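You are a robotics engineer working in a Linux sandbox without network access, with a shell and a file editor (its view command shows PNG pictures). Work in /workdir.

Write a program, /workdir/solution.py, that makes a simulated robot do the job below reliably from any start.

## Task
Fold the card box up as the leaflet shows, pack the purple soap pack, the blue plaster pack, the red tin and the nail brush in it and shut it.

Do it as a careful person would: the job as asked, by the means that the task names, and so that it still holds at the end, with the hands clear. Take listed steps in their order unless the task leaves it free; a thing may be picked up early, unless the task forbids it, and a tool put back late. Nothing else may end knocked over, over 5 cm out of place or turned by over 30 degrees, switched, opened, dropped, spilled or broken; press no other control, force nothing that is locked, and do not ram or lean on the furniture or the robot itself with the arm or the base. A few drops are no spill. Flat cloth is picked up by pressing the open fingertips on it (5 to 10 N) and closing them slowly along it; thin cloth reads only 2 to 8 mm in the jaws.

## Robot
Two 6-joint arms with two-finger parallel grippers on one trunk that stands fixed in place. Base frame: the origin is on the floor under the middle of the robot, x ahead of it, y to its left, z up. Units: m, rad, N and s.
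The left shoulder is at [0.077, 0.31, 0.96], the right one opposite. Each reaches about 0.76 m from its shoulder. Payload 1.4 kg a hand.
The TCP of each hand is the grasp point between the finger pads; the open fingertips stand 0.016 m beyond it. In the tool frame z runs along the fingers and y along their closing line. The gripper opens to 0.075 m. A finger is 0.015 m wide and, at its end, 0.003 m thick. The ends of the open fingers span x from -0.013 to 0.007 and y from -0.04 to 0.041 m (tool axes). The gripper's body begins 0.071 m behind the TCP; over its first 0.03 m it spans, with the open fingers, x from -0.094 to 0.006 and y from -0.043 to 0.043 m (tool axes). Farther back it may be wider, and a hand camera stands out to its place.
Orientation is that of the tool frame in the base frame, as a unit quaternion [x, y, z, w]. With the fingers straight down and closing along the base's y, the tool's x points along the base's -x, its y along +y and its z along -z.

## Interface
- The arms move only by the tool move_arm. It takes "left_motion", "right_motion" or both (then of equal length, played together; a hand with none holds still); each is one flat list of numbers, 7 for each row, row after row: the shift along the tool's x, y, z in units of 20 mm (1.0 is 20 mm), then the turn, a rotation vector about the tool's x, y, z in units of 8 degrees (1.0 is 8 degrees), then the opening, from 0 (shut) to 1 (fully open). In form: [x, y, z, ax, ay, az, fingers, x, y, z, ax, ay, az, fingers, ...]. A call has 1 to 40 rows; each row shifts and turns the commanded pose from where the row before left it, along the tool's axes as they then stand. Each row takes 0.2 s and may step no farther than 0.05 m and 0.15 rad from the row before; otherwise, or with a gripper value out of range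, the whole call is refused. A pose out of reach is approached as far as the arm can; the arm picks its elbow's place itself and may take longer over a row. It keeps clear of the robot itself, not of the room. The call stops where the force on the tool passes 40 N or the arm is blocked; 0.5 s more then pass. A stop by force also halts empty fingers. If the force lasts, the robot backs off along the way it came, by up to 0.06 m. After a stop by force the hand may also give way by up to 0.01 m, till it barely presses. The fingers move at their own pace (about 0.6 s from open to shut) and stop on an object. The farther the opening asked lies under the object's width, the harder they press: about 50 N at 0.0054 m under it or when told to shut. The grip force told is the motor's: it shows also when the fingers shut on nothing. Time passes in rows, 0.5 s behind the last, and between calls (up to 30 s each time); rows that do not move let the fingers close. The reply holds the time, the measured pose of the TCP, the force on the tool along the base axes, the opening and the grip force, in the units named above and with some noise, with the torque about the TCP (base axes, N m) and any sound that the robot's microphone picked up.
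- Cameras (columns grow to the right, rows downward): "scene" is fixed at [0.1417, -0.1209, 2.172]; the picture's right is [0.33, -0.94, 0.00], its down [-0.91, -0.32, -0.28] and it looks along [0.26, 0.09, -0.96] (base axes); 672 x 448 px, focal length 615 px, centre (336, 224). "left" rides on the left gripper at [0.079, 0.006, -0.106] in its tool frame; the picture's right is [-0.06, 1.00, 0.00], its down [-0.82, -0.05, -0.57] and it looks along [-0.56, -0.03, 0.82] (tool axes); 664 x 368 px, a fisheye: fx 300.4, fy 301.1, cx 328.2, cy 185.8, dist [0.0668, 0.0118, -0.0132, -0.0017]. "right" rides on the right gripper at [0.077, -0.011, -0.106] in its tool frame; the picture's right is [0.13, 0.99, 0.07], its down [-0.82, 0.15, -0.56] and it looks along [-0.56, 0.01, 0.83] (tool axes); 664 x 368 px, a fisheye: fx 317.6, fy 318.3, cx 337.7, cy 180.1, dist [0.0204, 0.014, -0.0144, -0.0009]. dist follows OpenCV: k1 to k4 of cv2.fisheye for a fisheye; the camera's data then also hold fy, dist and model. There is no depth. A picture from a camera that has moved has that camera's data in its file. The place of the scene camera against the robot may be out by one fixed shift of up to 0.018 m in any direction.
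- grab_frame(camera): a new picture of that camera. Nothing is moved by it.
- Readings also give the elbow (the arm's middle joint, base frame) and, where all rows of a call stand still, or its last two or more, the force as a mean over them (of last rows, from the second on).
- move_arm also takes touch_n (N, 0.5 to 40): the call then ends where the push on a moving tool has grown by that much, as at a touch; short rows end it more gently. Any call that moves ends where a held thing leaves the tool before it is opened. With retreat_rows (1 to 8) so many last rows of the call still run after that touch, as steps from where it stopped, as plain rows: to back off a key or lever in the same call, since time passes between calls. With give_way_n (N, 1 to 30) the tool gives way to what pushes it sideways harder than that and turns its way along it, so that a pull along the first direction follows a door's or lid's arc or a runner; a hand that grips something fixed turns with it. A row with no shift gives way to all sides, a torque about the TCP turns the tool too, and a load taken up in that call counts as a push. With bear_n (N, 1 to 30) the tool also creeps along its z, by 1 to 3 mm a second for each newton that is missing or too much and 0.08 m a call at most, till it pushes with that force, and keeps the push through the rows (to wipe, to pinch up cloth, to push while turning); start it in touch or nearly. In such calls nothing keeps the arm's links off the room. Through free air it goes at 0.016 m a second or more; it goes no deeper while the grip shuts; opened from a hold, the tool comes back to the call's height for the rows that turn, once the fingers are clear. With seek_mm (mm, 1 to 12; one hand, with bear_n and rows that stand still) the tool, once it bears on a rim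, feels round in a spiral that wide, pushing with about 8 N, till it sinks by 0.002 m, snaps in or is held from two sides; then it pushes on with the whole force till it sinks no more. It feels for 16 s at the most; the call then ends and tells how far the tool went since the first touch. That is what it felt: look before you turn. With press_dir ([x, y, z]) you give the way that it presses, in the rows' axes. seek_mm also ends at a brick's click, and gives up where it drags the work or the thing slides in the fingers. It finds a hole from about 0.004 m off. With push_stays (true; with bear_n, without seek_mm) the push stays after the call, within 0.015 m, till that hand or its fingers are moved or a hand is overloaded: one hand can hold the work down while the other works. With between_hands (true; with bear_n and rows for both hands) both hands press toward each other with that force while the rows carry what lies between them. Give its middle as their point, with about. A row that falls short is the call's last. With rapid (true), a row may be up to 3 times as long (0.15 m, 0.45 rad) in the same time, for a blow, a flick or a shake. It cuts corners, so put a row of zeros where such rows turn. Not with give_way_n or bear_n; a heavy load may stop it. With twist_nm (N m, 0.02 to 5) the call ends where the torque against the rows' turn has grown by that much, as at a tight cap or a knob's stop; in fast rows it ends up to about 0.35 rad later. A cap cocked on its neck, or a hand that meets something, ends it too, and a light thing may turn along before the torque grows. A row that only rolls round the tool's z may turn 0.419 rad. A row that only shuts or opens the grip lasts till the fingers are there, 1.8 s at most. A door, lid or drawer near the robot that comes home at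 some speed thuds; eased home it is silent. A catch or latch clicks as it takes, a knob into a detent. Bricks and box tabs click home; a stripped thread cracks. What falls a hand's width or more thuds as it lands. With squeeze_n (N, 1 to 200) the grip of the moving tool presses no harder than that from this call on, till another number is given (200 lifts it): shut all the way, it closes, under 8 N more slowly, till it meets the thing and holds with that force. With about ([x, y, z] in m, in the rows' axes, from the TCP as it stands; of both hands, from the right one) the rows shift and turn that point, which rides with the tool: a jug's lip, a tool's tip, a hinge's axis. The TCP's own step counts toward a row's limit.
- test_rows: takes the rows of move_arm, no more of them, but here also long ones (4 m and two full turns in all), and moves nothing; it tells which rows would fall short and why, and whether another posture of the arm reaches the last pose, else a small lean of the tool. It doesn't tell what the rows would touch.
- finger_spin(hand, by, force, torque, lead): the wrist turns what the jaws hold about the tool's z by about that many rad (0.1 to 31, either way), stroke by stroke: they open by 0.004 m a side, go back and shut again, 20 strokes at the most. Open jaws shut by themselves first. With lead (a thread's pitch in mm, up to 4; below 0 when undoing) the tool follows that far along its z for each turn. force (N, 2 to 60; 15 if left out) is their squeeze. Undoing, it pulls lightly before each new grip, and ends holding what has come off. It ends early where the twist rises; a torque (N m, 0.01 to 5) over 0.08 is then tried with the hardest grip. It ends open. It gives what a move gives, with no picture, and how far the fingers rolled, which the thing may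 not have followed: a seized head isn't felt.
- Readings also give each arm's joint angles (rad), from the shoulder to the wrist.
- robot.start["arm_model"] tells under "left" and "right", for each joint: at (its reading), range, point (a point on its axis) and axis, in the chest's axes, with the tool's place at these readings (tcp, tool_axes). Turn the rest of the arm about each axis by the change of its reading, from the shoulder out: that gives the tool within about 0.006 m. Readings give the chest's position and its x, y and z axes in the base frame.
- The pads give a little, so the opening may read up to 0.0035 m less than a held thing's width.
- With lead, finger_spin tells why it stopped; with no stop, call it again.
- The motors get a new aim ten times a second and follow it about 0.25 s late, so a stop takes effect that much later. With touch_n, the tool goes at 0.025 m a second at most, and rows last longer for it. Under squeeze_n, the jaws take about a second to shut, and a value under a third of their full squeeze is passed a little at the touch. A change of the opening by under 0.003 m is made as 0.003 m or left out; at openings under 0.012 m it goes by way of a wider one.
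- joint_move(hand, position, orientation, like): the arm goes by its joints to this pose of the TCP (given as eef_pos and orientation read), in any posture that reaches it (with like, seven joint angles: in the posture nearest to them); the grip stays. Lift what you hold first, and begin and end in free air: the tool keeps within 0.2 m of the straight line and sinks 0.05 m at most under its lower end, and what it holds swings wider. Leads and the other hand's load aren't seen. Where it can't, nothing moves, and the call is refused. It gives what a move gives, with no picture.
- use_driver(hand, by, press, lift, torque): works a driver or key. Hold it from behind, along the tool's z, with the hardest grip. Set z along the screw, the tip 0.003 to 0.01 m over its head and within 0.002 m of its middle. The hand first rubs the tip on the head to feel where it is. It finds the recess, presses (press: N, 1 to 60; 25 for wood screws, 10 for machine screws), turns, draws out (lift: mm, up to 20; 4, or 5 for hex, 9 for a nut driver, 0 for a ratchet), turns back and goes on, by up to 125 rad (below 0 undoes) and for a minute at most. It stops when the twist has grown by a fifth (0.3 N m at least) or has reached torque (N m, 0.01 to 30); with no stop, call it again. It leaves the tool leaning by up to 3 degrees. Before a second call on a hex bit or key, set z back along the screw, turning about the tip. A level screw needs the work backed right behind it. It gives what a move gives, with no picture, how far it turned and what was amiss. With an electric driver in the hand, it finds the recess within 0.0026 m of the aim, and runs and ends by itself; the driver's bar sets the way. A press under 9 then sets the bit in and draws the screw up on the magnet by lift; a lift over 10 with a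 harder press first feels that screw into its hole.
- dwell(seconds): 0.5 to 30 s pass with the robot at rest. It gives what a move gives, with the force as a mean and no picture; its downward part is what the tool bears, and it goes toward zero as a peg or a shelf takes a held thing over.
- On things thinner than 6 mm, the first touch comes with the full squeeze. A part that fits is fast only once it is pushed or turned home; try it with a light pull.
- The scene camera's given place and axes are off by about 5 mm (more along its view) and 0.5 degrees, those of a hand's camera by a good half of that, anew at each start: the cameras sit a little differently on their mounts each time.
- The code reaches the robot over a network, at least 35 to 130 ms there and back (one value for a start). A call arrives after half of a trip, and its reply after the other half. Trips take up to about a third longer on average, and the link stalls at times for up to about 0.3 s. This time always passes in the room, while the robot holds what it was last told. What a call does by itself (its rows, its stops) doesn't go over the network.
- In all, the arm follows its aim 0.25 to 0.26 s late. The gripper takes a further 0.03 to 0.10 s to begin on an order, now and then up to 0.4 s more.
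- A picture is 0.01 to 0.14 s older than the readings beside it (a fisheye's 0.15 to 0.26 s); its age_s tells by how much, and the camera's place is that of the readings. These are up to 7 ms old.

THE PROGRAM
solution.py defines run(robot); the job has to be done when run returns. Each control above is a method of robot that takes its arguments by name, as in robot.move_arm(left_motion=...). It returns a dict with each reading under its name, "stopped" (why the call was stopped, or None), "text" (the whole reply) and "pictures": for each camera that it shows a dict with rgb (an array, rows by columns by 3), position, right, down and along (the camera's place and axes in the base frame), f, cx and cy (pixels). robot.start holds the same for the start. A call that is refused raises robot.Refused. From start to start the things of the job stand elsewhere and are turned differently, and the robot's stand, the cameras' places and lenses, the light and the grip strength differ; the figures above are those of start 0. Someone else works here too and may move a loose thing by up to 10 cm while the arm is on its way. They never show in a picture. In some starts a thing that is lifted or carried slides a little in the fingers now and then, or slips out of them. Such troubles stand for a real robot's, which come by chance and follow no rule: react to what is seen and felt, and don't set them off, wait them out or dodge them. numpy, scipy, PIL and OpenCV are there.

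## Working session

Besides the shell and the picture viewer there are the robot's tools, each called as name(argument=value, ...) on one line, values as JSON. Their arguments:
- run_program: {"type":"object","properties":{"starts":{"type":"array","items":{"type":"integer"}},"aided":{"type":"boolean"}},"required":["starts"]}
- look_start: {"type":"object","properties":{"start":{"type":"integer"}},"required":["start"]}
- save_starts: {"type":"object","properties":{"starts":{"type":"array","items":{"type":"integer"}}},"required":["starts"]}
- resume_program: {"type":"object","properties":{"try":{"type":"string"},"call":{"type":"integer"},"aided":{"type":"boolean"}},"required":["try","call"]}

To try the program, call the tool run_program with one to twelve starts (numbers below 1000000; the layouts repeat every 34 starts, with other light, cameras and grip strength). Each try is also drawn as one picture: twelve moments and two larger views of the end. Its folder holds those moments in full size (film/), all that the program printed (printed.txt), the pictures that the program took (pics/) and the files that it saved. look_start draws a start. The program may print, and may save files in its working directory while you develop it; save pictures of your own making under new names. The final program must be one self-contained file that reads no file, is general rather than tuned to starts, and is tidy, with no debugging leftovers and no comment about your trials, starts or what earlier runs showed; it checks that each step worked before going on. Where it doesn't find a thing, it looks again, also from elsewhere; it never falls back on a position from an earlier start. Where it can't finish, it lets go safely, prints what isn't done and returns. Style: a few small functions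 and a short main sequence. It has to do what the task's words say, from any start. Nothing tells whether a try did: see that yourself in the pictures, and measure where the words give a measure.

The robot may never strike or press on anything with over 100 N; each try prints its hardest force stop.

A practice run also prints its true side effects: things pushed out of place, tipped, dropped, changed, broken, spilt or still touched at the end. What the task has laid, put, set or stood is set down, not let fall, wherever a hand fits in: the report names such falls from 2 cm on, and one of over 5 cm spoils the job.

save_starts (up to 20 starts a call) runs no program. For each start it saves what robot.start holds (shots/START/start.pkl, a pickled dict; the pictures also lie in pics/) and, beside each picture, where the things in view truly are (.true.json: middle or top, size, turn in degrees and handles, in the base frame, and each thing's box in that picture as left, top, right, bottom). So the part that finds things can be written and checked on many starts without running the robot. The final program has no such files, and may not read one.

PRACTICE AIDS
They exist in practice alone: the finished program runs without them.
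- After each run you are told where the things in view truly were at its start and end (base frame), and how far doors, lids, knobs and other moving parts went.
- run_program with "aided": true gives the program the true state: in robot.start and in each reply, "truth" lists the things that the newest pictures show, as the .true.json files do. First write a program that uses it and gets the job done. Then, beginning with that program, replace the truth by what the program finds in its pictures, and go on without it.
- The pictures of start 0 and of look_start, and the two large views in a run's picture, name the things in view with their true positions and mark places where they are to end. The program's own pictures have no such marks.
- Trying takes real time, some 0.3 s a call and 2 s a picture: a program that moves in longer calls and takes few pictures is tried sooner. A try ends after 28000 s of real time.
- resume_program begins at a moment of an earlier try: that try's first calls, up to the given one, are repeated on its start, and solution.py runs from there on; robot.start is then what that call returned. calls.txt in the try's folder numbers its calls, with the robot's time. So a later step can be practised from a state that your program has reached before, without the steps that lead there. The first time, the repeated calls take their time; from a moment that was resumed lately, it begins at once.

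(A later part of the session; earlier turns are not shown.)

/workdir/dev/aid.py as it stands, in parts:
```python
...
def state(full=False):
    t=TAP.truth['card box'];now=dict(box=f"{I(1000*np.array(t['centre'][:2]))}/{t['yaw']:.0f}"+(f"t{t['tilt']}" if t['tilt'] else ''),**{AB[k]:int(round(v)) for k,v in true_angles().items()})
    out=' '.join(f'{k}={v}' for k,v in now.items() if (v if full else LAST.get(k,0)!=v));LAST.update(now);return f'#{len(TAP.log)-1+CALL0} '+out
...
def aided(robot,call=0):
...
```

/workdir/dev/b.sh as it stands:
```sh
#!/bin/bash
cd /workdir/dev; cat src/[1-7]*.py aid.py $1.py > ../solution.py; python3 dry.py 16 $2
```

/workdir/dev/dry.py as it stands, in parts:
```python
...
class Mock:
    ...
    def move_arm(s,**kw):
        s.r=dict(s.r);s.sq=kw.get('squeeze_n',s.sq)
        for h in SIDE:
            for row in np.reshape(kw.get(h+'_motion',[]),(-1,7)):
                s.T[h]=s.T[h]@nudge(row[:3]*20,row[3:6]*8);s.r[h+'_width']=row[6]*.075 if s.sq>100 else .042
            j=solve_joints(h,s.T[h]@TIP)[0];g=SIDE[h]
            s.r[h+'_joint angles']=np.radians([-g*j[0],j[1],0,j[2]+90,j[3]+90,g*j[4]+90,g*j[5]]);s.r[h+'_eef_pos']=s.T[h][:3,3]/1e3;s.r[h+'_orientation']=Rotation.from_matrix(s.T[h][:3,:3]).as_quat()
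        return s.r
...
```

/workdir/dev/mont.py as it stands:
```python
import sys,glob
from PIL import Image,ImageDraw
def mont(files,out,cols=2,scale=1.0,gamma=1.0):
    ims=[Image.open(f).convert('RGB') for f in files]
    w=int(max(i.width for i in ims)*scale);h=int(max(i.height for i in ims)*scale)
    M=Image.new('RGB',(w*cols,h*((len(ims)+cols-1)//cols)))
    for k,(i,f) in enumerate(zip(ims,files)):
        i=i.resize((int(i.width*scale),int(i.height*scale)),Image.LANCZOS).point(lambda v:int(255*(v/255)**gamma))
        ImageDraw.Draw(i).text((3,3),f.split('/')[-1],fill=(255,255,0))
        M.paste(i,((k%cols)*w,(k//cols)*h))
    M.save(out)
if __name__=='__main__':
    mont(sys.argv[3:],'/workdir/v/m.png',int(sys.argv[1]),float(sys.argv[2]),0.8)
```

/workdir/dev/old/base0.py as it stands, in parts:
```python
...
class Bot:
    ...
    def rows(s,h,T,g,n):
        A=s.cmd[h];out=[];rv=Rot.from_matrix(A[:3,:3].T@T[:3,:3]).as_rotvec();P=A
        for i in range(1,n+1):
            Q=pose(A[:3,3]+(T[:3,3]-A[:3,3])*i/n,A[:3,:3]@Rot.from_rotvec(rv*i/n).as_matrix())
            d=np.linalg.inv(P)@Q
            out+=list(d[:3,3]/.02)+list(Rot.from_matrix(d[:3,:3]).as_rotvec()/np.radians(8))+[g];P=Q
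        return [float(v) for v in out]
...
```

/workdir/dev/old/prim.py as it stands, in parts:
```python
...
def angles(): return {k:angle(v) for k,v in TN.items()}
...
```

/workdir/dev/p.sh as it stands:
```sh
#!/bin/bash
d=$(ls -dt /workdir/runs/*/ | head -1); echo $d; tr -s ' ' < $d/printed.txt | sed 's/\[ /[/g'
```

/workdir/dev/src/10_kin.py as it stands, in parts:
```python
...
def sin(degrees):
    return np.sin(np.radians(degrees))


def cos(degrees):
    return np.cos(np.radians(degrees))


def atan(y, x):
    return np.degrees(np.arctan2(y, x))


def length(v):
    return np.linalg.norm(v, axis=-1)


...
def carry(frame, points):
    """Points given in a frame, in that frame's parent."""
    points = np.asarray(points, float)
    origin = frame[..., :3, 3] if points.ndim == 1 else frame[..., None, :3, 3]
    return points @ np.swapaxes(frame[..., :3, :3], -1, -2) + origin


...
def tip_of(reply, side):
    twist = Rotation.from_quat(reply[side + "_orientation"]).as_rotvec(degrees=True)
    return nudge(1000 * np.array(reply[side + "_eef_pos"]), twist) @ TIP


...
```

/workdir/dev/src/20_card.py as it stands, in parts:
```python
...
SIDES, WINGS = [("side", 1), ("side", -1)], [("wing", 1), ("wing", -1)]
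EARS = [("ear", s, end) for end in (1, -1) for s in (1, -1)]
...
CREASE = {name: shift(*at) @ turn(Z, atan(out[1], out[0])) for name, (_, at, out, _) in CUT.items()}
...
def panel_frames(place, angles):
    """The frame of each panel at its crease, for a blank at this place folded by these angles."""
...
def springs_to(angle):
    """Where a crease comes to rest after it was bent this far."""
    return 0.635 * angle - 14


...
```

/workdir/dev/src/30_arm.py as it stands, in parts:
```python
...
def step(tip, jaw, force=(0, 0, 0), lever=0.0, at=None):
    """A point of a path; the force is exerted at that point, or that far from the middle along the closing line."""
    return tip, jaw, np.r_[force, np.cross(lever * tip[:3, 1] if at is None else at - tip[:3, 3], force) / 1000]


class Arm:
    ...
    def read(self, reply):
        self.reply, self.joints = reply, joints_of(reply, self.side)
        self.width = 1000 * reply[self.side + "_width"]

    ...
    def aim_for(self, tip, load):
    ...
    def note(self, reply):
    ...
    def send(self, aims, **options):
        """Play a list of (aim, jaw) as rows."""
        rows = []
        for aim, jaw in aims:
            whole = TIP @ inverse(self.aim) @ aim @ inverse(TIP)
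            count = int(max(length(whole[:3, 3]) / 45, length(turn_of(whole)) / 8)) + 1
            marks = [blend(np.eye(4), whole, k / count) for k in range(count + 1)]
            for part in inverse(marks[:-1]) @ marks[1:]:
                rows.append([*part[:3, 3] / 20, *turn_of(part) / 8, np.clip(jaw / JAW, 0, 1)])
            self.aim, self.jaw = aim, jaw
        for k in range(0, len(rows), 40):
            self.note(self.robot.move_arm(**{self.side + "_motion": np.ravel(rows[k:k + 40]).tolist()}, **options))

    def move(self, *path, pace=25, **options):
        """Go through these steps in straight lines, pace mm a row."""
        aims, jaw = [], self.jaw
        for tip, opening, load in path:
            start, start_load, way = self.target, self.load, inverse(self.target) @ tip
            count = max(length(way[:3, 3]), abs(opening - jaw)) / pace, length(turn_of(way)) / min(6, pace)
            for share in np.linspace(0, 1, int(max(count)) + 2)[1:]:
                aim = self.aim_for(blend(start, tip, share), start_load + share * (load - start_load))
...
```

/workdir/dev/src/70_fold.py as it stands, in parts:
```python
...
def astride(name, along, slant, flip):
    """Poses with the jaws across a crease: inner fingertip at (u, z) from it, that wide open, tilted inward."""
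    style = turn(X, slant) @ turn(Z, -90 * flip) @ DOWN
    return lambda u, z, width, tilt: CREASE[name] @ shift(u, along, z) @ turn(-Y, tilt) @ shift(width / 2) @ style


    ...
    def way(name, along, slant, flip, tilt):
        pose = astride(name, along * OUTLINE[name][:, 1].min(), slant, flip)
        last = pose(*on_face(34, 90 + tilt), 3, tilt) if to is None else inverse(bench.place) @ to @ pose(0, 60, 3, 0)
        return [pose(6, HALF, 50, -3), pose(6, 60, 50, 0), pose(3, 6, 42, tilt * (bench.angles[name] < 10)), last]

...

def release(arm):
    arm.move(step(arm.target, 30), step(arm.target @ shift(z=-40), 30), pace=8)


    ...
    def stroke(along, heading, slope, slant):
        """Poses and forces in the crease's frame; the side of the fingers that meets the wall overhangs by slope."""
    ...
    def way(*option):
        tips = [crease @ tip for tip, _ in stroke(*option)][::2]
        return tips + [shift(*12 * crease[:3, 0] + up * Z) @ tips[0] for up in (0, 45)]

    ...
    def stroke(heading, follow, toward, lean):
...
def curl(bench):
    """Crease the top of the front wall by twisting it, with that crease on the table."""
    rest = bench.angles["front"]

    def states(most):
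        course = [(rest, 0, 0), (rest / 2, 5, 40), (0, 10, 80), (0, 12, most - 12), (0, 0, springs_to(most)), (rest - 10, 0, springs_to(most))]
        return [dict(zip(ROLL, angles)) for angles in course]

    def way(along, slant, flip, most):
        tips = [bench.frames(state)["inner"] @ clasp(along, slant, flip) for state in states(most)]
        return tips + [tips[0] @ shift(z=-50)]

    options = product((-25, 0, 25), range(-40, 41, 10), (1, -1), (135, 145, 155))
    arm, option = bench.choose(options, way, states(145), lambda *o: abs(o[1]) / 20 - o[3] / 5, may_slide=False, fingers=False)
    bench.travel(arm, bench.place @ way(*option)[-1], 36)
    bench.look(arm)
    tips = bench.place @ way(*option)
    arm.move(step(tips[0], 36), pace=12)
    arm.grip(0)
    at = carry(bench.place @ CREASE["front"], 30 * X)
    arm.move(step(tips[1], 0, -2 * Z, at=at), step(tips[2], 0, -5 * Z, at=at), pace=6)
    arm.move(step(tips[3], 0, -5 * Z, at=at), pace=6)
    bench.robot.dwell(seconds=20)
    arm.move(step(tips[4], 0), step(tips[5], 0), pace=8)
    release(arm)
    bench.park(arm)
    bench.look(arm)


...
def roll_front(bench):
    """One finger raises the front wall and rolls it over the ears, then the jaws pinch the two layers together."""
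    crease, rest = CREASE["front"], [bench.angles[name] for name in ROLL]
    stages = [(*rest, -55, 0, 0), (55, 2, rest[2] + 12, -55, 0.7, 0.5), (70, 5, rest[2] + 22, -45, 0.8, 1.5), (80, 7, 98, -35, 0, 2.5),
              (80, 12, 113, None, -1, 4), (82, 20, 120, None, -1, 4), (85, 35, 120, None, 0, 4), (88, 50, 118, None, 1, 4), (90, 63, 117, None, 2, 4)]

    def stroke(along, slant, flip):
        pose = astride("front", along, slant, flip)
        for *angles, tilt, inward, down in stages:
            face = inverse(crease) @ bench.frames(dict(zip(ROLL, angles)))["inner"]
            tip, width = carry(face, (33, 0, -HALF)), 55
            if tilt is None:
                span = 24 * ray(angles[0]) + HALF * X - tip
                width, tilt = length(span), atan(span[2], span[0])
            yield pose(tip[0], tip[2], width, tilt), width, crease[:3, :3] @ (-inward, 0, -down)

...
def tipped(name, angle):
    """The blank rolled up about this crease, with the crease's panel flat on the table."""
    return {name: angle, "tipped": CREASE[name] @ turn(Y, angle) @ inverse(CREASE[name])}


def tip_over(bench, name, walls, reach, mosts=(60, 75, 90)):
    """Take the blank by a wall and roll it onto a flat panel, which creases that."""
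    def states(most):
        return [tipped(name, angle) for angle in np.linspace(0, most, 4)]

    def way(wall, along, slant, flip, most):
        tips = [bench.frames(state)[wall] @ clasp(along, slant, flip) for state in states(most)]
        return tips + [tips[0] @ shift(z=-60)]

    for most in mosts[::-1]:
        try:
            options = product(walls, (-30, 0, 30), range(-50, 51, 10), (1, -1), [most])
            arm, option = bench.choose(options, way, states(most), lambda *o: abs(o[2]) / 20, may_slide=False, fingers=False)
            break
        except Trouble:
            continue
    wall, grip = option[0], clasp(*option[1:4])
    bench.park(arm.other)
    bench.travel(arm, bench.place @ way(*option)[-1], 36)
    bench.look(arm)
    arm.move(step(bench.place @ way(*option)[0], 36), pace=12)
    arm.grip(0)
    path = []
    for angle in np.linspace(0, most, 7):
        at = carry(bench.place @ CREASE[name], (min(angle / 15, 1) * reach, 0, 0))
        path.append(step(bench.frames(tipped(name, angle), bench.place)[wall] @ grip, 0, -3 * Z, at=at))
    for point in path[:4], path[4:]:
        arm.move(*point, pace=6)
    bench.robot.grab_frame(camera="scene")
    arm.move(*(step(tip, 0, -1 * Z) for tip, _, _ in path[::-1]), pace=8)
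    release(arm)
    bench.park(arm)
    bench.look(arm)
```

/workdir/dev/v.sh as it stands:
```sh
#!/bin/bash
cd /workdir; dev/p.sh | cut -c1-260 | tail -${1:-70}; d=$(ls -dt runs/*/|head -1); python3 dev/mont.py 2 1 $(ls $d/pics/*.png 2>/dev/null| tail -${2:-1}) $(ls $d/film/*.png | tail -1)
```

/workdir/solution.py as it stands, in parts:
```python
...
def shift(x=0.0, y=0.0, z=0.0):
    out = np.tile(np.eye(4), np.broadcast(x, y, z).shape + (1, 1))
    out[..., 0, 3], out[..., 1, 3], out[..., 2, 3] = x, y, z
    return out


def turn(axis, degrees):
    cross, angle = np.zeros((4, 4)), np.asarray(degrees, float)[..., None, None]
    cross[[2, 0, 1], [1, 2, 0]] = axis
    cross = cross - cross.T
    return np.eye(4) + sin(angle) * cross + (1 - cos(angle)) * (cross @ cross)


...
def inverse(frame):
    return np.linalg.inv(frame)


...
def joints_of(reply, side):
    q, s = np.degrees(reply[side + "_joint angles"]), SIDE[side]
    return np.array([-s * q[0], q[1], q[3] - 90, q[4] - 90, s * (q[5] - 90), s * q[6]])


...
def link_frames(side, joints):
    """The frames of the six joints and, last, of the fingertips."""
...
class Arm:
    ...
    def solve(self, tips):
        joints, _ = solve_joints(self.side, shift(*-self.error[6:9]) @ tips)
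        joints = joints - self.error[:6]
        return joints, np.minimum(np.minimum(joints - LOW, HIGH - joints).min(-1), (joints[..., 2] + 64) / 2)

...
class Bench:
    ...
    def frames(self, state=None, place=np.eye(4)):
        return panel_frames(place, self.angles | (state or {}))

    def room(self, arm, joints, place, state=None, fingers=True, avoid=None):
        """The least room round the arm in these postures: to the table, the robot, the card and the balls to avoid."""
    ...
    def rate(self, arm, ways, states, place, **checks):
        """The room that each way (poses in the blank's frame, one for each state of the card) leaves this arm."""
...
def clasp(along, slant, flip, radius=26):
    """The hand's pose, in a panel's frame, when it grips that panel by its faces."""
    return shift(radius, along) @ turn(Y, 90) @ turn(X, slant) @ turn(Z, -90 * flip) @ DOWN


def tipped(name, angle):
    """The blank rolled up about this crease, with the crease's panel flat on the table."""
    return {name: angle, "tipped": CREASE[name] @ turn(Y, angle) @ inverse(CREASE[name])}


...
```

```bash
cd /workdir/dev
python3 - <<'E'
p='src/30_arm.py';s=open(p).read()
s=s.replace('''        for k in range(0, len(rows), 40):
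            self.note(self.robot.move_arm(**{self.side + "_motion": np.ravel(rows[k:k + 40]).tolist()}, **options))
''','''        for k in range(0, len(rows), 40):
            reply = self.robot.move_arm(**{self.side + "_motion": np.ravel(rows[k:k + 40]).tolist()}, **options)
            if "left the tool" in (reply["stopped"] or ""):  # also said when card gives way in the jaws: go on
                for arm in (self, self.other):
                    arm.aim = tip_of(reply, arm.side)
                near = np.argmin([length((aim - self.aim)[:3].ravel() * np.tile((50, 50, 50, 1), 3)) for aim, _ in aims])
                self.other.send([(self.other.aim_for(self.other.target, self.other.load), self.other.jaw)])
                return self.send(aims[near:], **options)
            self.note(reply)
''')
open(p,'w').write(s)
E
cat > e1.py <<'E'
TRY=('058',221)
DRY={SIDES[0]:80,SIDES[1]:81,'front':24,'inner':71}|dict(zip(EARS,(78,85,76,84)))
def main(robot):
    b=aided(robot,TRY[1])
    roll_front(b);print('==',state(True))
E
./b.sh e1 v | tail
```

```text
CHOSE roll_front right (0, 0, -1)
CHOSE hold left (0, 35, -25, 0)
dry ok 0
```

resume_program(try="058_start16", call=221, aided=true)

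```text
start 16: the program ran to its end; ended at 930 s after 29 calls; force stops 0; side effects: none; picture: runs/059_start16/film.png
truly, at the start (base frame, m): card box middle [0.412, -0.129, 0.742], turned 1.0 degrees; purple soap pack middle [0.484, 0.269, 0.752], turned 66.0 degrees; card box inside top [0.412, -0.127, 0.744], turned 1.0 degrees; blue plaster pack middle [0.373, -0.433, 0.75], turned -16.0 degrees; red tin middle [0.596, 0.329, 0.75], turned -70.0 degrees; nail brush middle [0.553, -0.408, 0.752], turned 9.0 degrees; card box lid flap middle [0.408, 0.178, 0.742], turned to 0.0 degrees (shut 90.0, open 0.0); card box inner wall middle [0.414, -0.294, 0.742], turned to -0.0 degrees (shut 90.0, open 0.0); card box left front ear middle [0.291, -0.238, 0.742], turned to -0.0 degrees (shut 90.0, open 0.0); card box wall top middle [0.414, -0.265, 0.742], turned to -0.0 degrees (shut 90.0, open 0.0); card box left lid wing middle [0.297, 0.082, 0.742], turned to 0.0 degrees (shut 90.0, open 0.0); card box front wall middle [0.413, -0.236, 0.742], turned to -0.0 degrees (shut 90.0, open 0.0); card box lid middle [0.409, 0.08, 0.742], turned to 0.0 degrees (shut 90.0, open 0.0)
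truly, at the end (base frame, m): card box middle [0.453, -0.078, 0.743], turned -11.0 degrees; purple soap pack middle [0.49, 0.295, 0.752], turned 81.0 degrees; card box inside top [0.453, -0.077, 0.744], turned -11.0 degrees; blue plaster pack middle [0.373, -0.433, 0.75], turned -16.0 degrees; red tin middle [0.596, 0.329, 0.75], turned -70.0 degrees; nail brush middle [0.553, -0.408, 0.752], turned 9.0 degrees
truly, parts that move: card box lid flap turns from 90 (shut) to 0 (open) degrees: 0 at the start, 0 to 0 on the way, 0 at the end; card box inner wall turns from 90 (shut) to 0 (open) degrees: -0 at the start, -0 to 138.4 on the way, 80.8 at the end; card box left front ear turns from 90 (shut) to 0 (open) degrees: -0 at the start, -0 to 101.8 on the way, 83.5 at the end; card box wall top turns from 90 (shut) to 0 (open) degrees: -0 at the start, -0 to 56.6 on the way, 28.6 at the end; card box left lid wing turns from 90 (shut) to 0 (open) degrees: 0 at the start, 0 to 0 on the way, 0 at the end; card box front wall turns from 90 (shut) to 0 (open) degrees: -0 at the start, -0 to 90.6 on the way, 51.9 at the end; card box lid turns from 90 (shut) to 0 (open) degrees: 0 at the start, 0 to 0 on the way, -0 at the end; card box right front ear turns from 90 (shut) to 0 (open) degrees: 76.4 at the start, 76.3 to 98.4 on the way, 84.9 at the end
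```

```bash
cd /workdir; dev/v.sh 50 1
```

```text
/workdir/runs/059_start16/
CHOSE roll_front right (0, 0, -1)
CHOSE hold left (0, 35, -25, 0)
roll_front #228 box=453,-78/-11 fw=24 wt=1 iw=71 rs=80 rbe=78 rfe=76 ls=81 lbe=85 lfe=84 |r -2,-186,31 e-2,-3,-3 F0,1,0 w50.2
roll_front #229 |r -2,-151,30 e-2,-2,-4 F0,1,0 w56.1
roll_front #230 fw=53 wt=2 iw=82 rs=79 rfe=79 |r -2,-109,43 e-2,-3,-4 F0,2,-1 w56.1
roll_front #231 fw=66 wt=5 iw=96 rfe=83 |r -1,-91,40 e-1,-3,-3 F0,2,-3 w56.1
roll_front #232 fw=77 iw=97 rfe=98 ls=80 lfe=87 |r -1,-83,40 e-1,-3,0 F0,2,-5 w56.1
roll_front #233 wt=3 iw=102 rs=82 rfe=97 ls=82 lfe=88 |r -2,-76,42 e-2,-3,8 F1,1,-7 w35.7
 >> stopped in row 4 (right hand): the held thing left the tool; the commanded pose is now the measured one
roll_front #236 fw=83 wt=7 iw=121 rs=89 rfe=89 ls=89 lfe=89 |r 0,-75,34 e0,-1,4 F0,0,-7 w28.2
 >> stopped in row 4 (right hand): the held thing left the tool; the commanded pose is now the measured one
roll_front #239 fw=90 wt=8 iw=138 rs=90 rfe=90 ls=90 lfe=90 |r -1,-73,29 e-1,2,3 F0,0,-6 w20.5
roll_front #240 wt=23 iw=135 |r -1,-74,28 e-1,2,4 F0,1,-6 w16.1
roll_front #241 fw=91 wt=43 iw=128 |r -1,-78,27 e-1,1,4 F0,2,-4 w16.7
roll_front #243 wt=54 iw=124 |r -1,-79,26 e-1,-1,4 F0,2,-13 w14.6
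roll_front #245 wt=57 iw=123 |r 0,-79,27 e0,-1,5 F0,2,-13 w13.9
release #247 fw=78 wt=30 iw=82 rs=88 rfe=88 ls=84 lfe=88 |r -1,-70,58 e-1,-4,-3 F1,1,3 w29.8
== #250 box=453,-78/-11 fw=52 wt=29 iw=81 rs=87 rbe=78 rfe=85 ls=81 lbe=85 lfe=84
END #250 box=453,-78/-11 fw=52 wt=29 iw=81 rs=87 rbe=78 rfe=85 ls=81 lbe=85 lfe=84
 
```

```bash
cd /workdir; python3 - <<'E'
import pickle,numpy as np
np.set_printoptions(suppress=True,precision=1)
L=pickle.load(open('runs/059_start16/log.pkl','rb'))
for i in (18,20,24):
  r=L[i]['r'];T={t['name']:t for t in r['truth']};b=T['card box'];c=1000*np.array(b['centre']);a=np.radians(-10.6)
  R=np.array([[np.cos(a),np.sin(a),0],[-np.sin(a),np.cos(a),0],[0,0,1]])
  print(i,r['right_width'],r['right_grasp_force'],r['right_moment'])
  for n in ('front wall','wall top','inner wall'):
    t=T['card box '+n];print(n,R@(1000*np.array(t['pivot'])-c),R@(1000*np.array(t['centre'])-c),t['now'],t.get('size'))
print(T['card box inner wall'])
E
```

```text
18 0.0205 2.2 [0.09, -0.01, 0.05]
front wall [ -0.  -81.4   0. ] [ -0.  -81.4  26. ] 89.9 None
wall top [ -0.  -81.4  52. ] [ -0.  -81.4  55. ] 7.9 None
inner wall [ -0.  -81.4  58. ] [ -0.6 -67.3  37. ] 138.4 None
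20 0.0167 32.4 [0.57, -0.01, 0.02]
front wall [ -0.  -81.4   0. ] [ -0.  -81.4  26. ] 90.6 None
wall top [ -0.  -81.4  51. ] [ -0.6 -78.4  54. ] 43.2 None
inner wall [  0.  -76.3  56. ] [ -0.5 -73.3  32. ] 127.9 None
24 0.0139 51.6 [0.82, -0.23, 0.07]
front wall [ -0.  -81.4   0. ] [ -0.  -81.4  26. ] 90.6 None
wall top [ -0.  -81.4  51. ] [ -0.6 -78.4  53. ] 56.6 None
inner wall [ -0.1 -75.3  55. ] [ -0.1 -75.3  30. ] 122.6 None
{'name': 'card box inner wall', 'centre': [0.439, -0.152, 0.772], 'handles': [[0.439, -0.152, 0.755]], 'moves': 'turns', 'axis': [-0.98, 0.18, 0.0], 'pivot': [0.439, -0.152, 0.797], 'now': 122.6, 'shut_open': [90.0, 0.0]}
```

View /workdir/v/m.png

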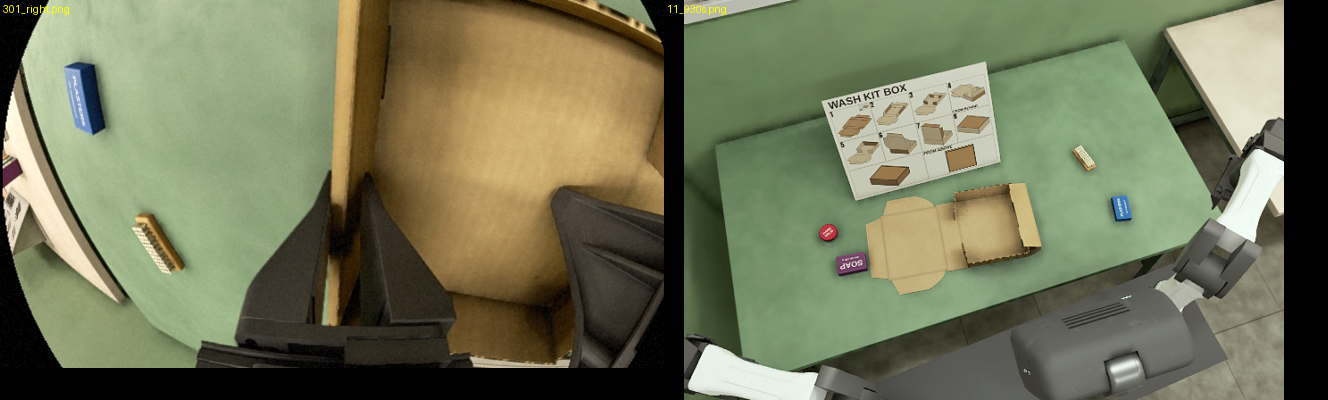

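```bash
cd /workdir; cat dev/lg.py; python3 - <<'E'
import pickle,numpy as np
exec(open('solution.py').read().split('# ======== dev')[0])
np.set_printoptions(suppress=True,precision=1)
L=pickle.load(open('runs/059_start16/log.pkl','rb'))
e=np.array([0.64,0.1,0.86,-3.48,-2.13,1.67,-8.97,2.07,5.29])
B=inverse(shift(453,-78,742.5)@turn(Z,-10.6))
for i in range(11,25):
  r=L[i]['r'];j=joints_of(r,'right');T=B@shift(*e[6:])@link_frames('right',j+e[:6])[-1]
  print(i,T[:3,3],np.degrees(T[:3,2]),np.degrees(T[:3,1]),j,r['right_width'],r['right_grasp_force'],r['right_moment'])
E
```

```text
import pickle,sys,glob,os
d=max(glob.glob('/workdir/runs/*/'),key=os.path.getmtime)
L=pickle.load(open(d+'log.pkl','rb'))
exec(open('/workdir/dev/src/10_kin.py').read()+open('/workdir/dev/src/20_card.py').read())
np.set_printoptions(suppress=True,precision=1)
h=sys.argv[1]
e=np.array(dict(right=[0.64,0.1,0.86,-3.48,-2.13,1.67,-8.97,2.07,5.29],left=[0.8,0.35,1.09,0.39,-0.18,1.23,5.57,-0.74,4.74])[h])
for l in L[int(sys.argv[2]):int(sys.argv[3])]:
    if l['name']!='move_arm': continue
    r=l['r'];t=[t for t in r['truth'] if t['name']=='card box'][0]
    B=shift(*1000*np.array(t['centre'][:2]),742.5)@turn(Z,t['yaw'])
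    T=inverse(B)@shift(*e[6:])@link_frames(h,joints_of(r,h)+e[:6])[-1]
    print(len(l['kw'].get(h+'_motion',[]))//7,r[h+'_width'],r[h+'_grasp_force'],r[h+'_wrist_force'],T[:3,3],'dz',np.degrees(T[2,:2]),t['centre'])
11 [ -1.4 -82.9  39.8] [ -0.4  33.1 -46.8] [ 0.3 46.8 33.1] [  3.1  42.9   7.7 -57.5  36.3 -19. ] 0.0561 0.5 [0.1, -0.08, 0.04]
12 [ -2.  -76.3  41.7] [ -0.5  34.5 -45.7] [ 0.4 45.7 34.5] [  3.4  43.    8.1 -58.8  38.  -19.9] 0.0357 7.4 [-0.09, -0.03, 0.05]
13 [ -1.6 -74.1  36.1] [ -0.6  26.9 -50.6] [ 0.3 50.6 26.9] [  6.9  43.4   4.4 -54.1  28.8 -22. ] 0.0264 1.0 [0.01, -0.01, 0.02]
14 [ -1.8 -73.8  36.3] [ -0.6  27.  -50.5] [ 0.3 50.5 27. ] [  6.9  43.4   4.4 -54.1  28.9 -22. ] 0.0264 1.6 [0.08, 0.0, 0.01]
15 [ -0.5 -74.5  34.1] [ -0.2  26.4 -50.8] [ 0.3 50.8 26.4] [  7.   43.5   4.5 -54.5  28.2 -22.3] 0.0282 3.1 [0.08, -0.11, 0.03]
16 [ -1.5 -72.8  30.3] [ -0.4  14.7 -55.4] [ 0.3 55.4 14.7] [ 11.9  45.5  -2.3 -46.3  15.9 -25.8] 0.0205 1.5 [0.01, -0.04, 0.01]
17 [ -1.5 -72.7  30.4] [ -0.4  14.7 -55.4] [ 0.3 55.4 14.7] [ 11.9  45.5  -2.3 -46.3  16.  -25.8] 0.0205 2.6 [0.03, -0.01, -0.01]
18 [ -1.  -73.3  29.3] [ -0.2  14.1 -55.5] [ 0.2 55.5 14.1] [ 12.1  45.6  -2.4 -46.3  15.3 -25.8] 0.0205 2.2 [0.09, -0.01, 0.05]
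19 [ -1.2 -74.3  28.2] [ -0.2   0.5 -57.3] [-0.4 57.3  0.5] [ 17.1  50.3 -12.5 -35.4   2.7 -29.6] 0.0161 10.1 [0.13, 0.03, 0.05]
20 [ -0.8 -77.6  26.9] [ -1.  -15.9 -55. ] [  0.   55.  -15.9] [ 22.   61.2 -31.  -17.8 -10.7 -36.2] 0.0167 32.4 [0.57, -0.01, 0.02]
21 [ -0.8 -78.3  27.6] [ -1.  -16.1 -55. ] [  0.   55.  -16.1] [ 22.   61.2 -31.1 -17.6 -10.9 -36.2] 0.0158 26.8 [0.45, 0.09, 0.01]
22 [ -0.8 -79.   26.5] [ -0.9 -16.8 -54.8] [ -0.1  54.8 -16.8] [ 22.2  61.7 -31.7 -17.1 -11.5 -36.4] 0.0146 26.6 [0.36, -0.16, -0.03]
23 [ -0.7 -79.   27.1] [ -0.9 -16.8 -54.8] [ -0.1  54.8 -16.8] [ 22.2  61.6 -31.6 -17.1 -11.5 -36.4] 0.0139 51.5 [0.78, -0.26, 0.06]
24 [ -0.7 -79.   27.1] [ -0.9 -16.8 -54.8] [ -0.1  54.8 -16.8] [ 22.2  61.6 -31.6 -17.1 -11.5 -36.4] 0.0139 51.6 [0.82, -0.23, 0.07]
```

```bash
cd /workdir/dev
python3 - <<'E'
p='src/70_fold.py';s=open(p).read()
s=s.replace('''    return {name: angle, "tipped": CREASE[name] @ turn(Y, angle) @ inverse(CREASE[name])}
''','''    if name == "front" and angle > 92:
        state, name = {"front": 92, "rim": angle - 92}, "rim"
    else:
        state = {name: angle}
    return state | {"tipped": CREASE[name] @ inverse(panel_frames(np.eye(4), state)[name])}
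''').replace("for angle in np.linspace(0, most, 4)]\n\n    def way(wall","for angle in np.linspace(0, most, 6)]\n\n    def way(wall")
s=s.replace("range(-50, 51, 10), (1, -1), [most]","range(-60, 61, 10), (1, -1), [most]").replace("(-30, 0, 30), range(-60","(-30, 0, 25), range(-60")
s=s.replace('''    for angle in np.linspace(0, most, 7):
        at = carry(bench.place @ CREASE[name], (min(angle / 15, 1) * reach, 0, 0))''','''    for angle in np.linspace(0, most, 13):
        at = carry(bench.place @ CREASE[name], (np.interp(angle, (0, 15, 92, 105), (0, reach, reach, 95)), 0, 0))''')
s=s.replace("for point in path[:4], path[4:]:","for point in path[:8], path[8:10], path[10:]:")
s=s.replace('''    arm.move(*(step(tip, 0, -1 * Z) for tip, _, _ in path[::-1]), pace=8)''','''    arm.move(*(step(tip, 0, -1 * Z) for tip, _, _ in path[::-1]), pace=12)''')
open(p,'w').write(s)
E
cat > e1.py <<'E'
TRY=('051',198)
DRY={SIDES[0]:87,SIDES[1]:81}|dict(zip(EARS,(79,85,76,83)))
def main(robot):
    b=aided(robot,TRY[1])
    tip_over(b,'front',SIDES,50,(120,130,140,150));print('==',state(True))
E
./b.sh e1 v | tail
```

```text
DRY FAIL File "<string>", line 881, in run
  File "<string>", line 891, in main
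  File "<string>", line 800, in tip_over
UnboundLocalError: cannot access local variable 'option' where it is not associated with a value
END #200 box=450,-80/-10 rs=87 rbe=79 rfe=76 ls=81 lbe=85 lfe=83
```

```bash
cd /workdir/dev; cat dry.py; cat > e2.py <<'E'
TRY=('051',198)
DRY={SIDES[0]:87,SIDES[1]:81}|dict(zip(EARS,(79,85,76,83)))
def main(robot):
    b=aided(robot,TRY[1])
    for most in (105,120,135,150):
      st=[tipped('front',a) for a in np.linspace(0,most,6)]
      for arm in b.arms:
        opts=list(product(SIDES,(-30,0,30),range(-60,61,10),(1,-1)))
        W=np.array([[b.frames(s)[o[0]]@clasp(*o[1:]) for s in st] for o in opts])
        J,m=arm.solve(b.place@W);sc=b.rate(arm,W,st,b.place,fingers=False)
        k=np.argmax(sc);print('XX',most,arm.side,opts[k],sc[k].round(),m[k],[b.room(arm,J[k,i],b.place,s,fingers=False).round() for i,s in enumerate(st)],J[k,0],J[k,-1])
E
cat src/[1-7]*.py aid.py e2.py > ../solution.py; python3 dry.py 16 vv | sed 's/np.float64//g' | tail -20
```

```text
"""ideal kinematic dry run of solution.py; prints only problems"""
import re,sys,pickle,json,glob,io,contextlib,os,time
exec(open('/workdir/solution.py').read())
n=sys.argv[1]
class Mock:
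    Refused=ValueError
    def __init__(s):
        s.start=pickle.load(open(f'/workdir/shots/{n}/start.pkl','rb'))
        s.start['truth']=[t for f in glob.glob(f'/workdir/shots/{n}/pics/*.true.json') for t in json.load(open(f))['things']]
        if 'TRY' in globals():
            d=glob.glob(f'/workdir/runs/{TRY[0]}_*')[0];L=pickle.load(open(d+'/log.pkl','rb'))
            last=int(re.findall(r'END #(\d+)',open(d+'/printed.txt').read())[0]);L=L[:len(L)-(last-TRY[1])]
            s.start=s.start|{k:v for k,v in L[-1]['r'].items() if k!='pictures'}|{'truth':list({t['name']:t for l in L for t in l['r'].get('truth',[])}.values())}
        s.T={h:tip_of(s.start,h)@inverse(TIP) for h in SIDE};s.r=dict(s.start);s.r['text']='';s.sq=200
    def move_arm(s,**kw):
        s.r=dict(s.r);s.sq=kw.get('squeeze_n',s.sq)
        for h in SIDE:
            for row in np.reshape(kw.get(h+'_motion',[]),(-1,7)):
                s.T[h]=s.T[h]@nudge(row[:3]*20,row[3:6]*8);s.r[h+'_width']=row[6]*.075 if s.sq>100 else .042
            j=solve_joints(h,s.T[h]@TIP)[0];g=SIDE[h]
            s.r[h+'_joint angles']=np.radians([-g*j[0],j[1],0,j[2]+90,j[3]+90,g*j[4]+90,g*j[5]]);s.r[h+'_eef_pos']=s.T[h][:3,3]/1e3;s.r[h+'_orientation']=Rotation.from_matrix(s.T[h][:3,:3]).as_quat()
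        return s.r
    def dwell(s,**k): return s.r
    def test_rows(s,**k): return s.r
    def joint_move(s,hand,position,orientation,**k):
        s.T[hand]=nudge(np.array(position)*1e3,Rotation.from_quat(orientation).as_rotvec(degrees=True));return s.move_arm()
    def grab_frame(s,camera): return s.start
_look=look
def look(b,arm=None):
    if b.place is None: _look(b);b.angles|=globals().get('DRY',{})
_slide=slide
def slide(b,p): _slide(b,p);b.place=p;print('SLID',I(p[:3,3]),round(atan(p[1,0],p[0,0])))
os.chdir('/tmp');o=io.StringIO();t0=time.time()
with contextlib.redirect_stdout(o): run(Mock())
t=o.getvalue()
if len(sys.argv)>2: print('\n'.join(l for l in t.split('\n') if l[:4] in('CHOS','SLID')))
print("DRY FAIL",t.strip()[-450:]) if "Error" in t or 'Trouble' in t else print("dry ok",round(time.time()-t0))

dry ok 2
```

```bash
cd /workdir/dev; sed -i "s/if l\[:4\] in('CHOS','SLID')/if l[:2] in('CH','SL','XX')/" dry.py; python3 dry.py 16 vv | sed 's/np.float64//g' | tail -20
```

```text
XX 105 left (('side', 1), -30, -60, 1) -70.0 [ -6.7  -6.7  -6.7  -6.7  -8.8 -23.2] [(-8.0), (-23.0), (-14.0), (-30.0), (-41.0), (-19.0)] [-30.8  89.9 -77.3 -43.3 -55.  -53.9] [-57.6  90.4 -77.3  22.2  27.7 -31.5]
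XX 105 right (('side', -1), -30, 20, 1) 4.0 [15.6 33.7 46.3 36.9 24.4  1.2] [(15.0), (15.0), (15.0), (15.0), (15.0), (13.0)] [ 50.6  63.8 -30.9 -16.6 -15.   23.7] [-17.7  19.2  57.7 -86.9  86.8  73.4]
XX 120 left (('side', 1), -30, -60, 1) -106.0 [ -6.7  -6.7  -6.7  -6.7 -16.5 -35.5] [(-8.0), (-24.0), (-11.0), (-34.0), (-36.0), (-1.0)] [-30.8  89.9 -77.3 -43.3 -55.  -53.9] [-59.3  94.2 -77.3  34.5  33.6 -22. ]
XX 120 right (('side', -1), 30, 40, 1) -6.0 [-2.  31.5 45.8 37.1 26.1  6.2] [(-14.0), (-13.0), (-13.0), (-13.0), (-14.0), (-31.0)] [ 49.1  74.8 -40.2   1.  -23.3  17.9] [-16.   31.8  54.8 -91.3  81.8  76.3]
XX 135 left (('side', -1), 30, 60, -1) -146.0 [ 44.4  34.8   9.6  -7.7 -27.4 -48.8] [(-8.0), (-9.0), (-9.0), (11.0), (3.0), (-18.0)] [ -42.7   41.3   29.7 -119.7  -43.6  -44.6] [-74.  100.  -77.3  47.8  30.2 -16.9]
XX 135 right (('side', -1), 30, 50, 1) -84.0 [-27.9  22.2  44.   38.   28.1  -4.6] [(-11.0), (-13.0), (-13.0), (-13.0), (-13.0), (-46.0)] [ 49.6  96.7 -77.1  26.9 -25.9  12.6] [-20.7  45.6  37.3 -40.   85.1 122.6]
XX 150 left (('side', -1), 30, 60, -1) -183.0 [ 44.4  32.9  -6.7 -13.7 -36.8 -61. ] [(-8.0), (-9.0), (-12.0), (24.0), (-6.0), (-37.0)] [ -42.7   41.3   29.7 -119.7  -43.6  -44.6] [-74.3 105.2 -77.3  60.   30.9  -9.2]
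XX 150 right (('side', -1), 0, 50, 1) -120.0 [-28.8  18.9  44.4  35.4  16.1 -39.9] [(-3.0), (-10.0), (-10.0), (-10.0), (-10.0), (-70.0)] [ 51.3  96.4 -77.1  27.8 -24.7  11.2] [ -31.4   76.8   15.7   32.9   74.3 -157.9]
dry ok 2
```

```bash
cd /workdir/dev
python3 - <<'E'
p='src/70_fold.py';s=open(p).read()
s=s.replace("course = [(rest, 0, 0), (rest / 2, 5, 40), (0, 10, 80), (0, 12, most - 12), (0, 0, springs_to(most)), (rest - 10, 0, springs_to(most))]",
 "course = [(rest, 0, 0), (25, 45, 0), (12, 90, 0), (12, most, 0), (12, springs_to(most), 0), (rest - 12, springs_to(most), 0)]")
s=s.replace('''["inner"] @ clasp(along, slant, flip) for''','''["inner"] @ clasp(along, slant, flip, -4) for''').replace("return tips + [tips[0] @ shift(z=-50)]","return tips + [tips[0] @ shift(z=-70)]")
s=s.replace("(1, -1), (135, 145, 155))","(1, -1), (115, 125, 135, 145))").replace("states(145), lambda","states(130), lambda")
s=s.replace('''CREASE["front"], 30 * X)''','''CREASE["front"], 0 * X)''').replace("0, -5 * Z, at=at","0, -3 * Z, at=at")
s=s.replace('''step(tips[5], 0), pace=8)
    release(arm)''','''step(tips[5], 0), pace=8)
    release(arm, 70)''').replace("def release(arm):","def release(arm, back=40):").replace("shift(z=-40), 30)","shift(z=-back), 30)")
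a=s.index("    stages = [(*rest");b=s.index("    def stroke(along, slant, flip):\n        pose = astride(\"front\"")
s=s[:a]+'''    stages = [(*rest, -55, 0, 0), (55, rest[1] + 10, 4, -55, 0.7, 0.5), (68, rest[1] + 20, 6, -45, 0.8, 1.5), (76, 98, 8, -35, 0, 2.5),
              (78, 105, 20, None, -1, 4), (81, 104, 37, None, -1, 4), (84, 102, 53, None, 0, 4), (87, 98, 70, None, 1, 4), (90, 90, 90, None, 2, 4)]

'''+s[b:]
s=s.replace("width, tilt = length(span), atan(span[2], span[0])\n            yield","width, tilt = length(span), min(atan(span[2], span[0]), angles[0] - 90)\n            yield").replace("span = 24 * ray","span = 18 * ray")
open(p,'w').write(s)
E
cat > e1.py <<'E'
TRY=('054',210)
DRY={SIDES[0]:80,SIDES[1]:81,'front':43}|dict(zip(EARS,(78,85,90,82)))
def main(robot):
    b=aided(robot,TRY[1])
    curl(b);print('==',state(True))
    if b.angles['inner']<30: roll_front(b);print('==',state(True))
E
./b.sh e1 v | tail
```

```text
CHOSE curl right (-25, 30, -1, 125)
CHOSE roll_front right (0, 0, -1)
CHOSE hold left (0, 20, 0, 35)
dry ok 1
```

resume_program(try="054_start16", call=210, aided=true)

```text
start 16: the program ran to its end; ended at 926 s after 40 calls; force stops 0; side effects: none; picture: runs/060_start16/film.png
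truly, at the start (base frame, m): card box middle [0.412, -0.129, 0.742], turned 1.0 degrees; purple soap pack middle [0.484, 0.269, 0.752], turned 66.0 degrees; card box inside top [0.412, -0.127, 0.744], turned 1.0 degrees; blue plaster pack middle [0.373, -0.433, 0.75], turned -16.0 degrees; red tin middle [0.596, 0.329, 0.75], turned -70.0 degrees; nail brush middle [0.553, -0.408, 0.752], turned 9.0 degrees; card box lid flap middle [0.408, 0.178, 0.742], turned to 0.0 degrees (shut 90.0, open 0.0); card box inner wall middle [0.414, -0.294, 0.742], turned to -0.0 degrees (shut 90.0, open 0.0); card box left front ear middle [0.291, -0.238, 0.742], turned to -0.0 degrees (shut 90.0, open 0.0); card box wall top middle [0.414, -0.265, 0.742], turned to -0.0 degrees (shut 90.0, open 0.0); card box left lid wing middle [0.297, 0.082, 0.742], turned to 0.0 degrees (shut 90.0, open 0.0); card box front wall middle [0.413, -0.236, 0.742], turned to -0.0 degrees (shut 90.0, open 0.0); card box lid middle [0.409, 0.08, 0.742], turned to 0.0 degrees (shut 90.0, open 0.0)
truly, at the end (base frame, m): card box middle [0.453, -0.079, 0.743], turned -10.0 degrees; purple soap pack middle [0.49, 0.291, 0.752], turned 81.0 degrees; card box inside top [0.453, -0.077, 0.744], turned -10.0 degrees; blue plaster pack middle [0.373, -0.433, 0.75], turned -16.0 degrees; red tin middle [0.596, 0.329, 0.75], turned -70.0 degrees; nail brush middle [0.553, -0.408, 0.752], turned 9.0 degrees
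truly, parts that move: card box lid flap turns from 90 (shut) to 0 (open) degrees: 0 at the start, 0 to 0 on the way, 0 at the end; card box inner wall turns from 90 (shut) to 0 (open) degrees: -0 at the start, -0 to 65 on the way, 36.1 at the end; card box left front ear turns from 90 (shut) to 0 (open) degrees: -0 at the start, -0 to 105.1 on the way, 83.5 at the end; card box wall top turns from 90 (shut) to 0 (open) degrees: -0 at the start, -0 to 95.8 on the way, 55.7 at the end; card box left lid wing turns from 90 (shut) to 0 (open) degrees: 0 at the start, 0 to 0 on the way, 0 at the end; card box front wall turns from 90 (shut) to 0 (open) degrees: -0 at the start, -0 to 88.9 on the way, 50.1 at the end; card box lid turns from 90 (shut) to 0 (open) degrees: 0 at the start, 0 to 0 on the way, 0 at the end; card box right front ear turns from 90 (shut) to 0 (open) degrees: 76.4 at the start, 76.4 to 106.4 on the way, 84.6 at the end
```

```bash
cd /workdir; dev/v.sh 50 1
```

```text
/workdir/runs/060_start16/
CHOSE curl right (-25, 30, -1, 125)
curl #214 box=450,-81/-10 fw=43 wt=1 iw=1 rs=80 rbe=78 rfe=76 ls=81 lbe=85 lfe=82 |r -27,-122,35 e-2,-1,-2 F1,2,-2 w36.0
curl #216 box=454,-76/-10 fw=14 wt=82 iw=5 |r -22,-126,16 e3,5,3 F-2,-1,1 w2.2
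curl #217 box=454,-75/-8 fw=36 wt=91 iw=8 ls=83 lfe=104 |r -18,-115,34 e7,14,22 F2,-3,-7 w2.5
curl #219 box=453,-78/-10 fw=30 wt=62 iw=2 ls=81 lfe=84 |r -23,-122,31 e2,3,2 F-2,0,4 w2.2
release #220 wt=55 |r -61,-120,88 e-1,-2,-2 F-1,0,3 w29.5
== #221 box=453,-78/-10 fw=30 wt=55 iw=2 rs=80 rbe=78 rfe=76 ls=81 lbe=85 lfe=84
CHOSE roll_front right (0, 0, -1)
CHOSE hold left (0, 20, 0, 35)
roll_front #226 |r -2,-184,40 e-2,-3,-3 F0,1,0 w49.6
roll_front #227 |r -1,-148,39 e-1,-2,-4 F0,1,0 w55.5
roll_front #228 fw=57 wt=60 rs=79 rfe=80 |r -1,-109,49 e-1,-3,-5 F0,2,-1 w55.5
roll_front #229 fw=70 wt=71 iw=3 rfe=84 lfe=85 |r -1,-90,48 e-1,-2,-3 F0,2,-2 w55.5
roll_front #230 fw=84 wt=76 iw=5 rs=81 rfe=106 ls=82 lfe=103 |r -1,-75,41 e-1,2,6 F0,2,-7 w55.8
roll_front #231 fw=82 wt=84 iw=8 rs=85 ls=85 lfe=105 |r -1,-71,41 e-1,0,13 F0,3,-12 w39.7
 >> stopped in row 4 (right hand): the held thing left the tool; the commanded pose is now the measured one
roll_front #234 fw=85 wt=93 iw=10 rs=90 rfe=89 ls=92 lfe=104 |r 0,-70,38 e0,1,15 F-1,2,-14 w33.2
roll_front #235 wt=90 iw=16 lfe=103 |r 0,-71,40 e0,3,20 F-1,3,-17 w31.0
roll_front #236 wt=85 iw=25 lfe=102 |r 0,-71,42 e0,5,23 F-1,2,-19 w30.1
insist #237 wt=83 iw=29 lfe=101 |r 0,-71,41 e0,5,23 F-1,1,-17 w29.8
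insist #238 wt=81 iw=32 lfe=100 |r 0,-72,41 e0,4,23 F0,0,-17 w28.8
roll_front #239 fw=89 wt=96 iw=64 rfe=90 ls=90 lfe=90 |r 0,-75,33 e0,3,15 F0,2,-11 w14.9
insist #240 |r 0,-75,33 e0,3,15 F0,1,-11 w14.3
insist #241 |r 1,-76,33 e1,2,15 F0,1,-12 w14.3
roll_front #243 |r 0,-76,32 e0,3,14 F0,3,-18 w14.3
roll_front #245 wt=95 iw=65 |r 0,-76,32 e0,3,14 F0,3,-18 w14.3
release #247 box=453,-79/-10 fw=70 wt=65 iw=40 rs=88 rfe=88 ls=85 lfe=87 |r 0,-80,57 e0,-1,-1 F0,0,3 w29.5
== #250 box=453,-79/-10 fw=50 wt=56 iw=36 rs=87 rbe=78 rfe=85 ls=81 lbe=85 lfe=84
END #250 box=453,-79/-10 fw=50 wt=56 iw=36 rs=87 rbe=78 rfe=85 ls=81 lbe=85 lfe=84
 
```

```bash
cd /workdir/dev
python3 - <<'E'
p='src/70_fold.py';s=open(p).read()
a=s.index("    stages = [(*rest");b=s.index("    def stroke(along, slant, flip):\n        pose = astride(\"front\"")
s=s[:a]+'''    stages = [(*rest, -55, 0, 0), (70, rest[1], rest[2], -55, 0.7, 0.5), (84, rest[1], rest[2], -45, 0.8, 1.5), (80, 62, 45, -35, -1, 2.5),
              (78, 68, 57, None, -1, 4), (80, 72, 70, None, -1, 3), (83, 72, 83, None, 0, 0), (86, 72, 96, None, 1, -1), (90, 72, 108, None, 2, -1)]

'''+s[b:]
s=s.replace("span = 18 * ray","span = 22 * ray")
open(p,'w').write(s)
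E
cat > e1.py <<'E'
TRY=('060',250)
DRY={SIDES[0]:87,SIDES[1]:81,'front':50,'rim':56,'inner':36}|dict(zip(EARS,(78,85,85,84)))
def main(robot):
    b=aided(robot,TRY[1])
    roll_front(b);print('==',state(True))
E
./b.sh e1 v | tail
```

```text
CHOSE roll_front right (0, 0, -1)
CHOSE hold left (0, 20, 0, 35)
dry ok 0
```

resume_program(try="060_start16", call=250, aided=true)

```text
start 16: the program ran to its end; ended at 987 s after 32 calls; force stops 0; side effects: none; picture: runs/061_start16/film.png
truly, at the start (base frame, m): card box middle [0.412, -0.129, 0.742], turned 1.0 degrees; purple soap pack middle [0.484, 0.269, 0.752], turned 66.0 degrees; card box inside top [0.412, -0.127, 0.744], turned 1.0 degrees; blue plaster pack middle [0.373, -0.433, 0.75], turned -16.0 degrees; red tin middle [0.596, 0.329, 0.75], turned -70.0 degrees; nail brush middle [0.553, -0.408, 0.752], turned 9.0 degrees; card box lid flap middle [0.408, 0.178, 0.742], turned to 0.0 degrees (shut 90.0, open 0.0); card box inner wall middle [0.414, -0.294, 0.742], turned to -0.0 degrees (shut 90.0, open 0.0); card box left front ear middle [0.291, -0.238, 0.742], turned to -0.0 degrees (shut 90.0, open 0.0); card box wall top middle [0.414, -0.265, 0.742], turned to -0.0 degrees (shut 90.0, open 0.0); card box left lid wing middle [0.297, 0.082, 0.742], turned to 0.0 degrees (shut 90.0, open 0.0); card box front wall middle [0.413, -0.236, 0.742], turned to -0.0 degrees (shut 90.0, open 0.0); card box lid middle [0.409, 0.08, 0.742], turned to 0.0 degrees (shut 90.0, open 0.0)
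truly, at the end (base frame, m): card box middle [0.453, -0.079, 0.743], turned -10.0 degrees; purple soap pack middle [0.49, 0.291, 0.752], turned 81.0 degrees; card box inside top [0.453, -0.078, 0.744], turned -10.0 degrees; blue plaster pack middle [0.373, -0.433, 0.75], turned -16.0 degrees; red tin middle [0.596, 0.329, 0.75], turned -70.0 degrees; nail brush middle [0.553, -0.408, 0.752], turned 9.0 degrees
truly, parts that move: card box lid flap turns from 90 (shut) to 0 (open) degrees: 0 at the start, 0 to 0 on the way, 0 at the end; card box inner wall turns from 90 (shut) to 0 (open) degrees: -0 at the start, -0 to 105.4 on the way, 57.1 at the end; card box left front ear turns from 90 (shut) to 0 (open) degrees: -0 at the start, -0 to 105.1 on the way, 83.5 at the end; card box wall top turns from 90 (shut) to 0 (open) degrees: -0 at the start, -0 to 95.8 on the way, 48 at the end; card box left lid wing turns from 90 (shut) to 0 (open) degrees: 0 at the start, 0 to 0 on the way, 0 at the end; card box front wall turns from 90 (shut) to 0 (open) degrees: -0 at the start, -0 to 90.5 on the way, 51.5 at the end; card box lid turns from 90 (shut) to 0 (open) degrees: 0 at the start, 0 to 0 on the way, 0 at the end; card box right front ear turns from 90 (shut) to 0 (open) degrees: 76.4 at the start, 76.4 to 106.4 on the way, 84.8 at the end
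```

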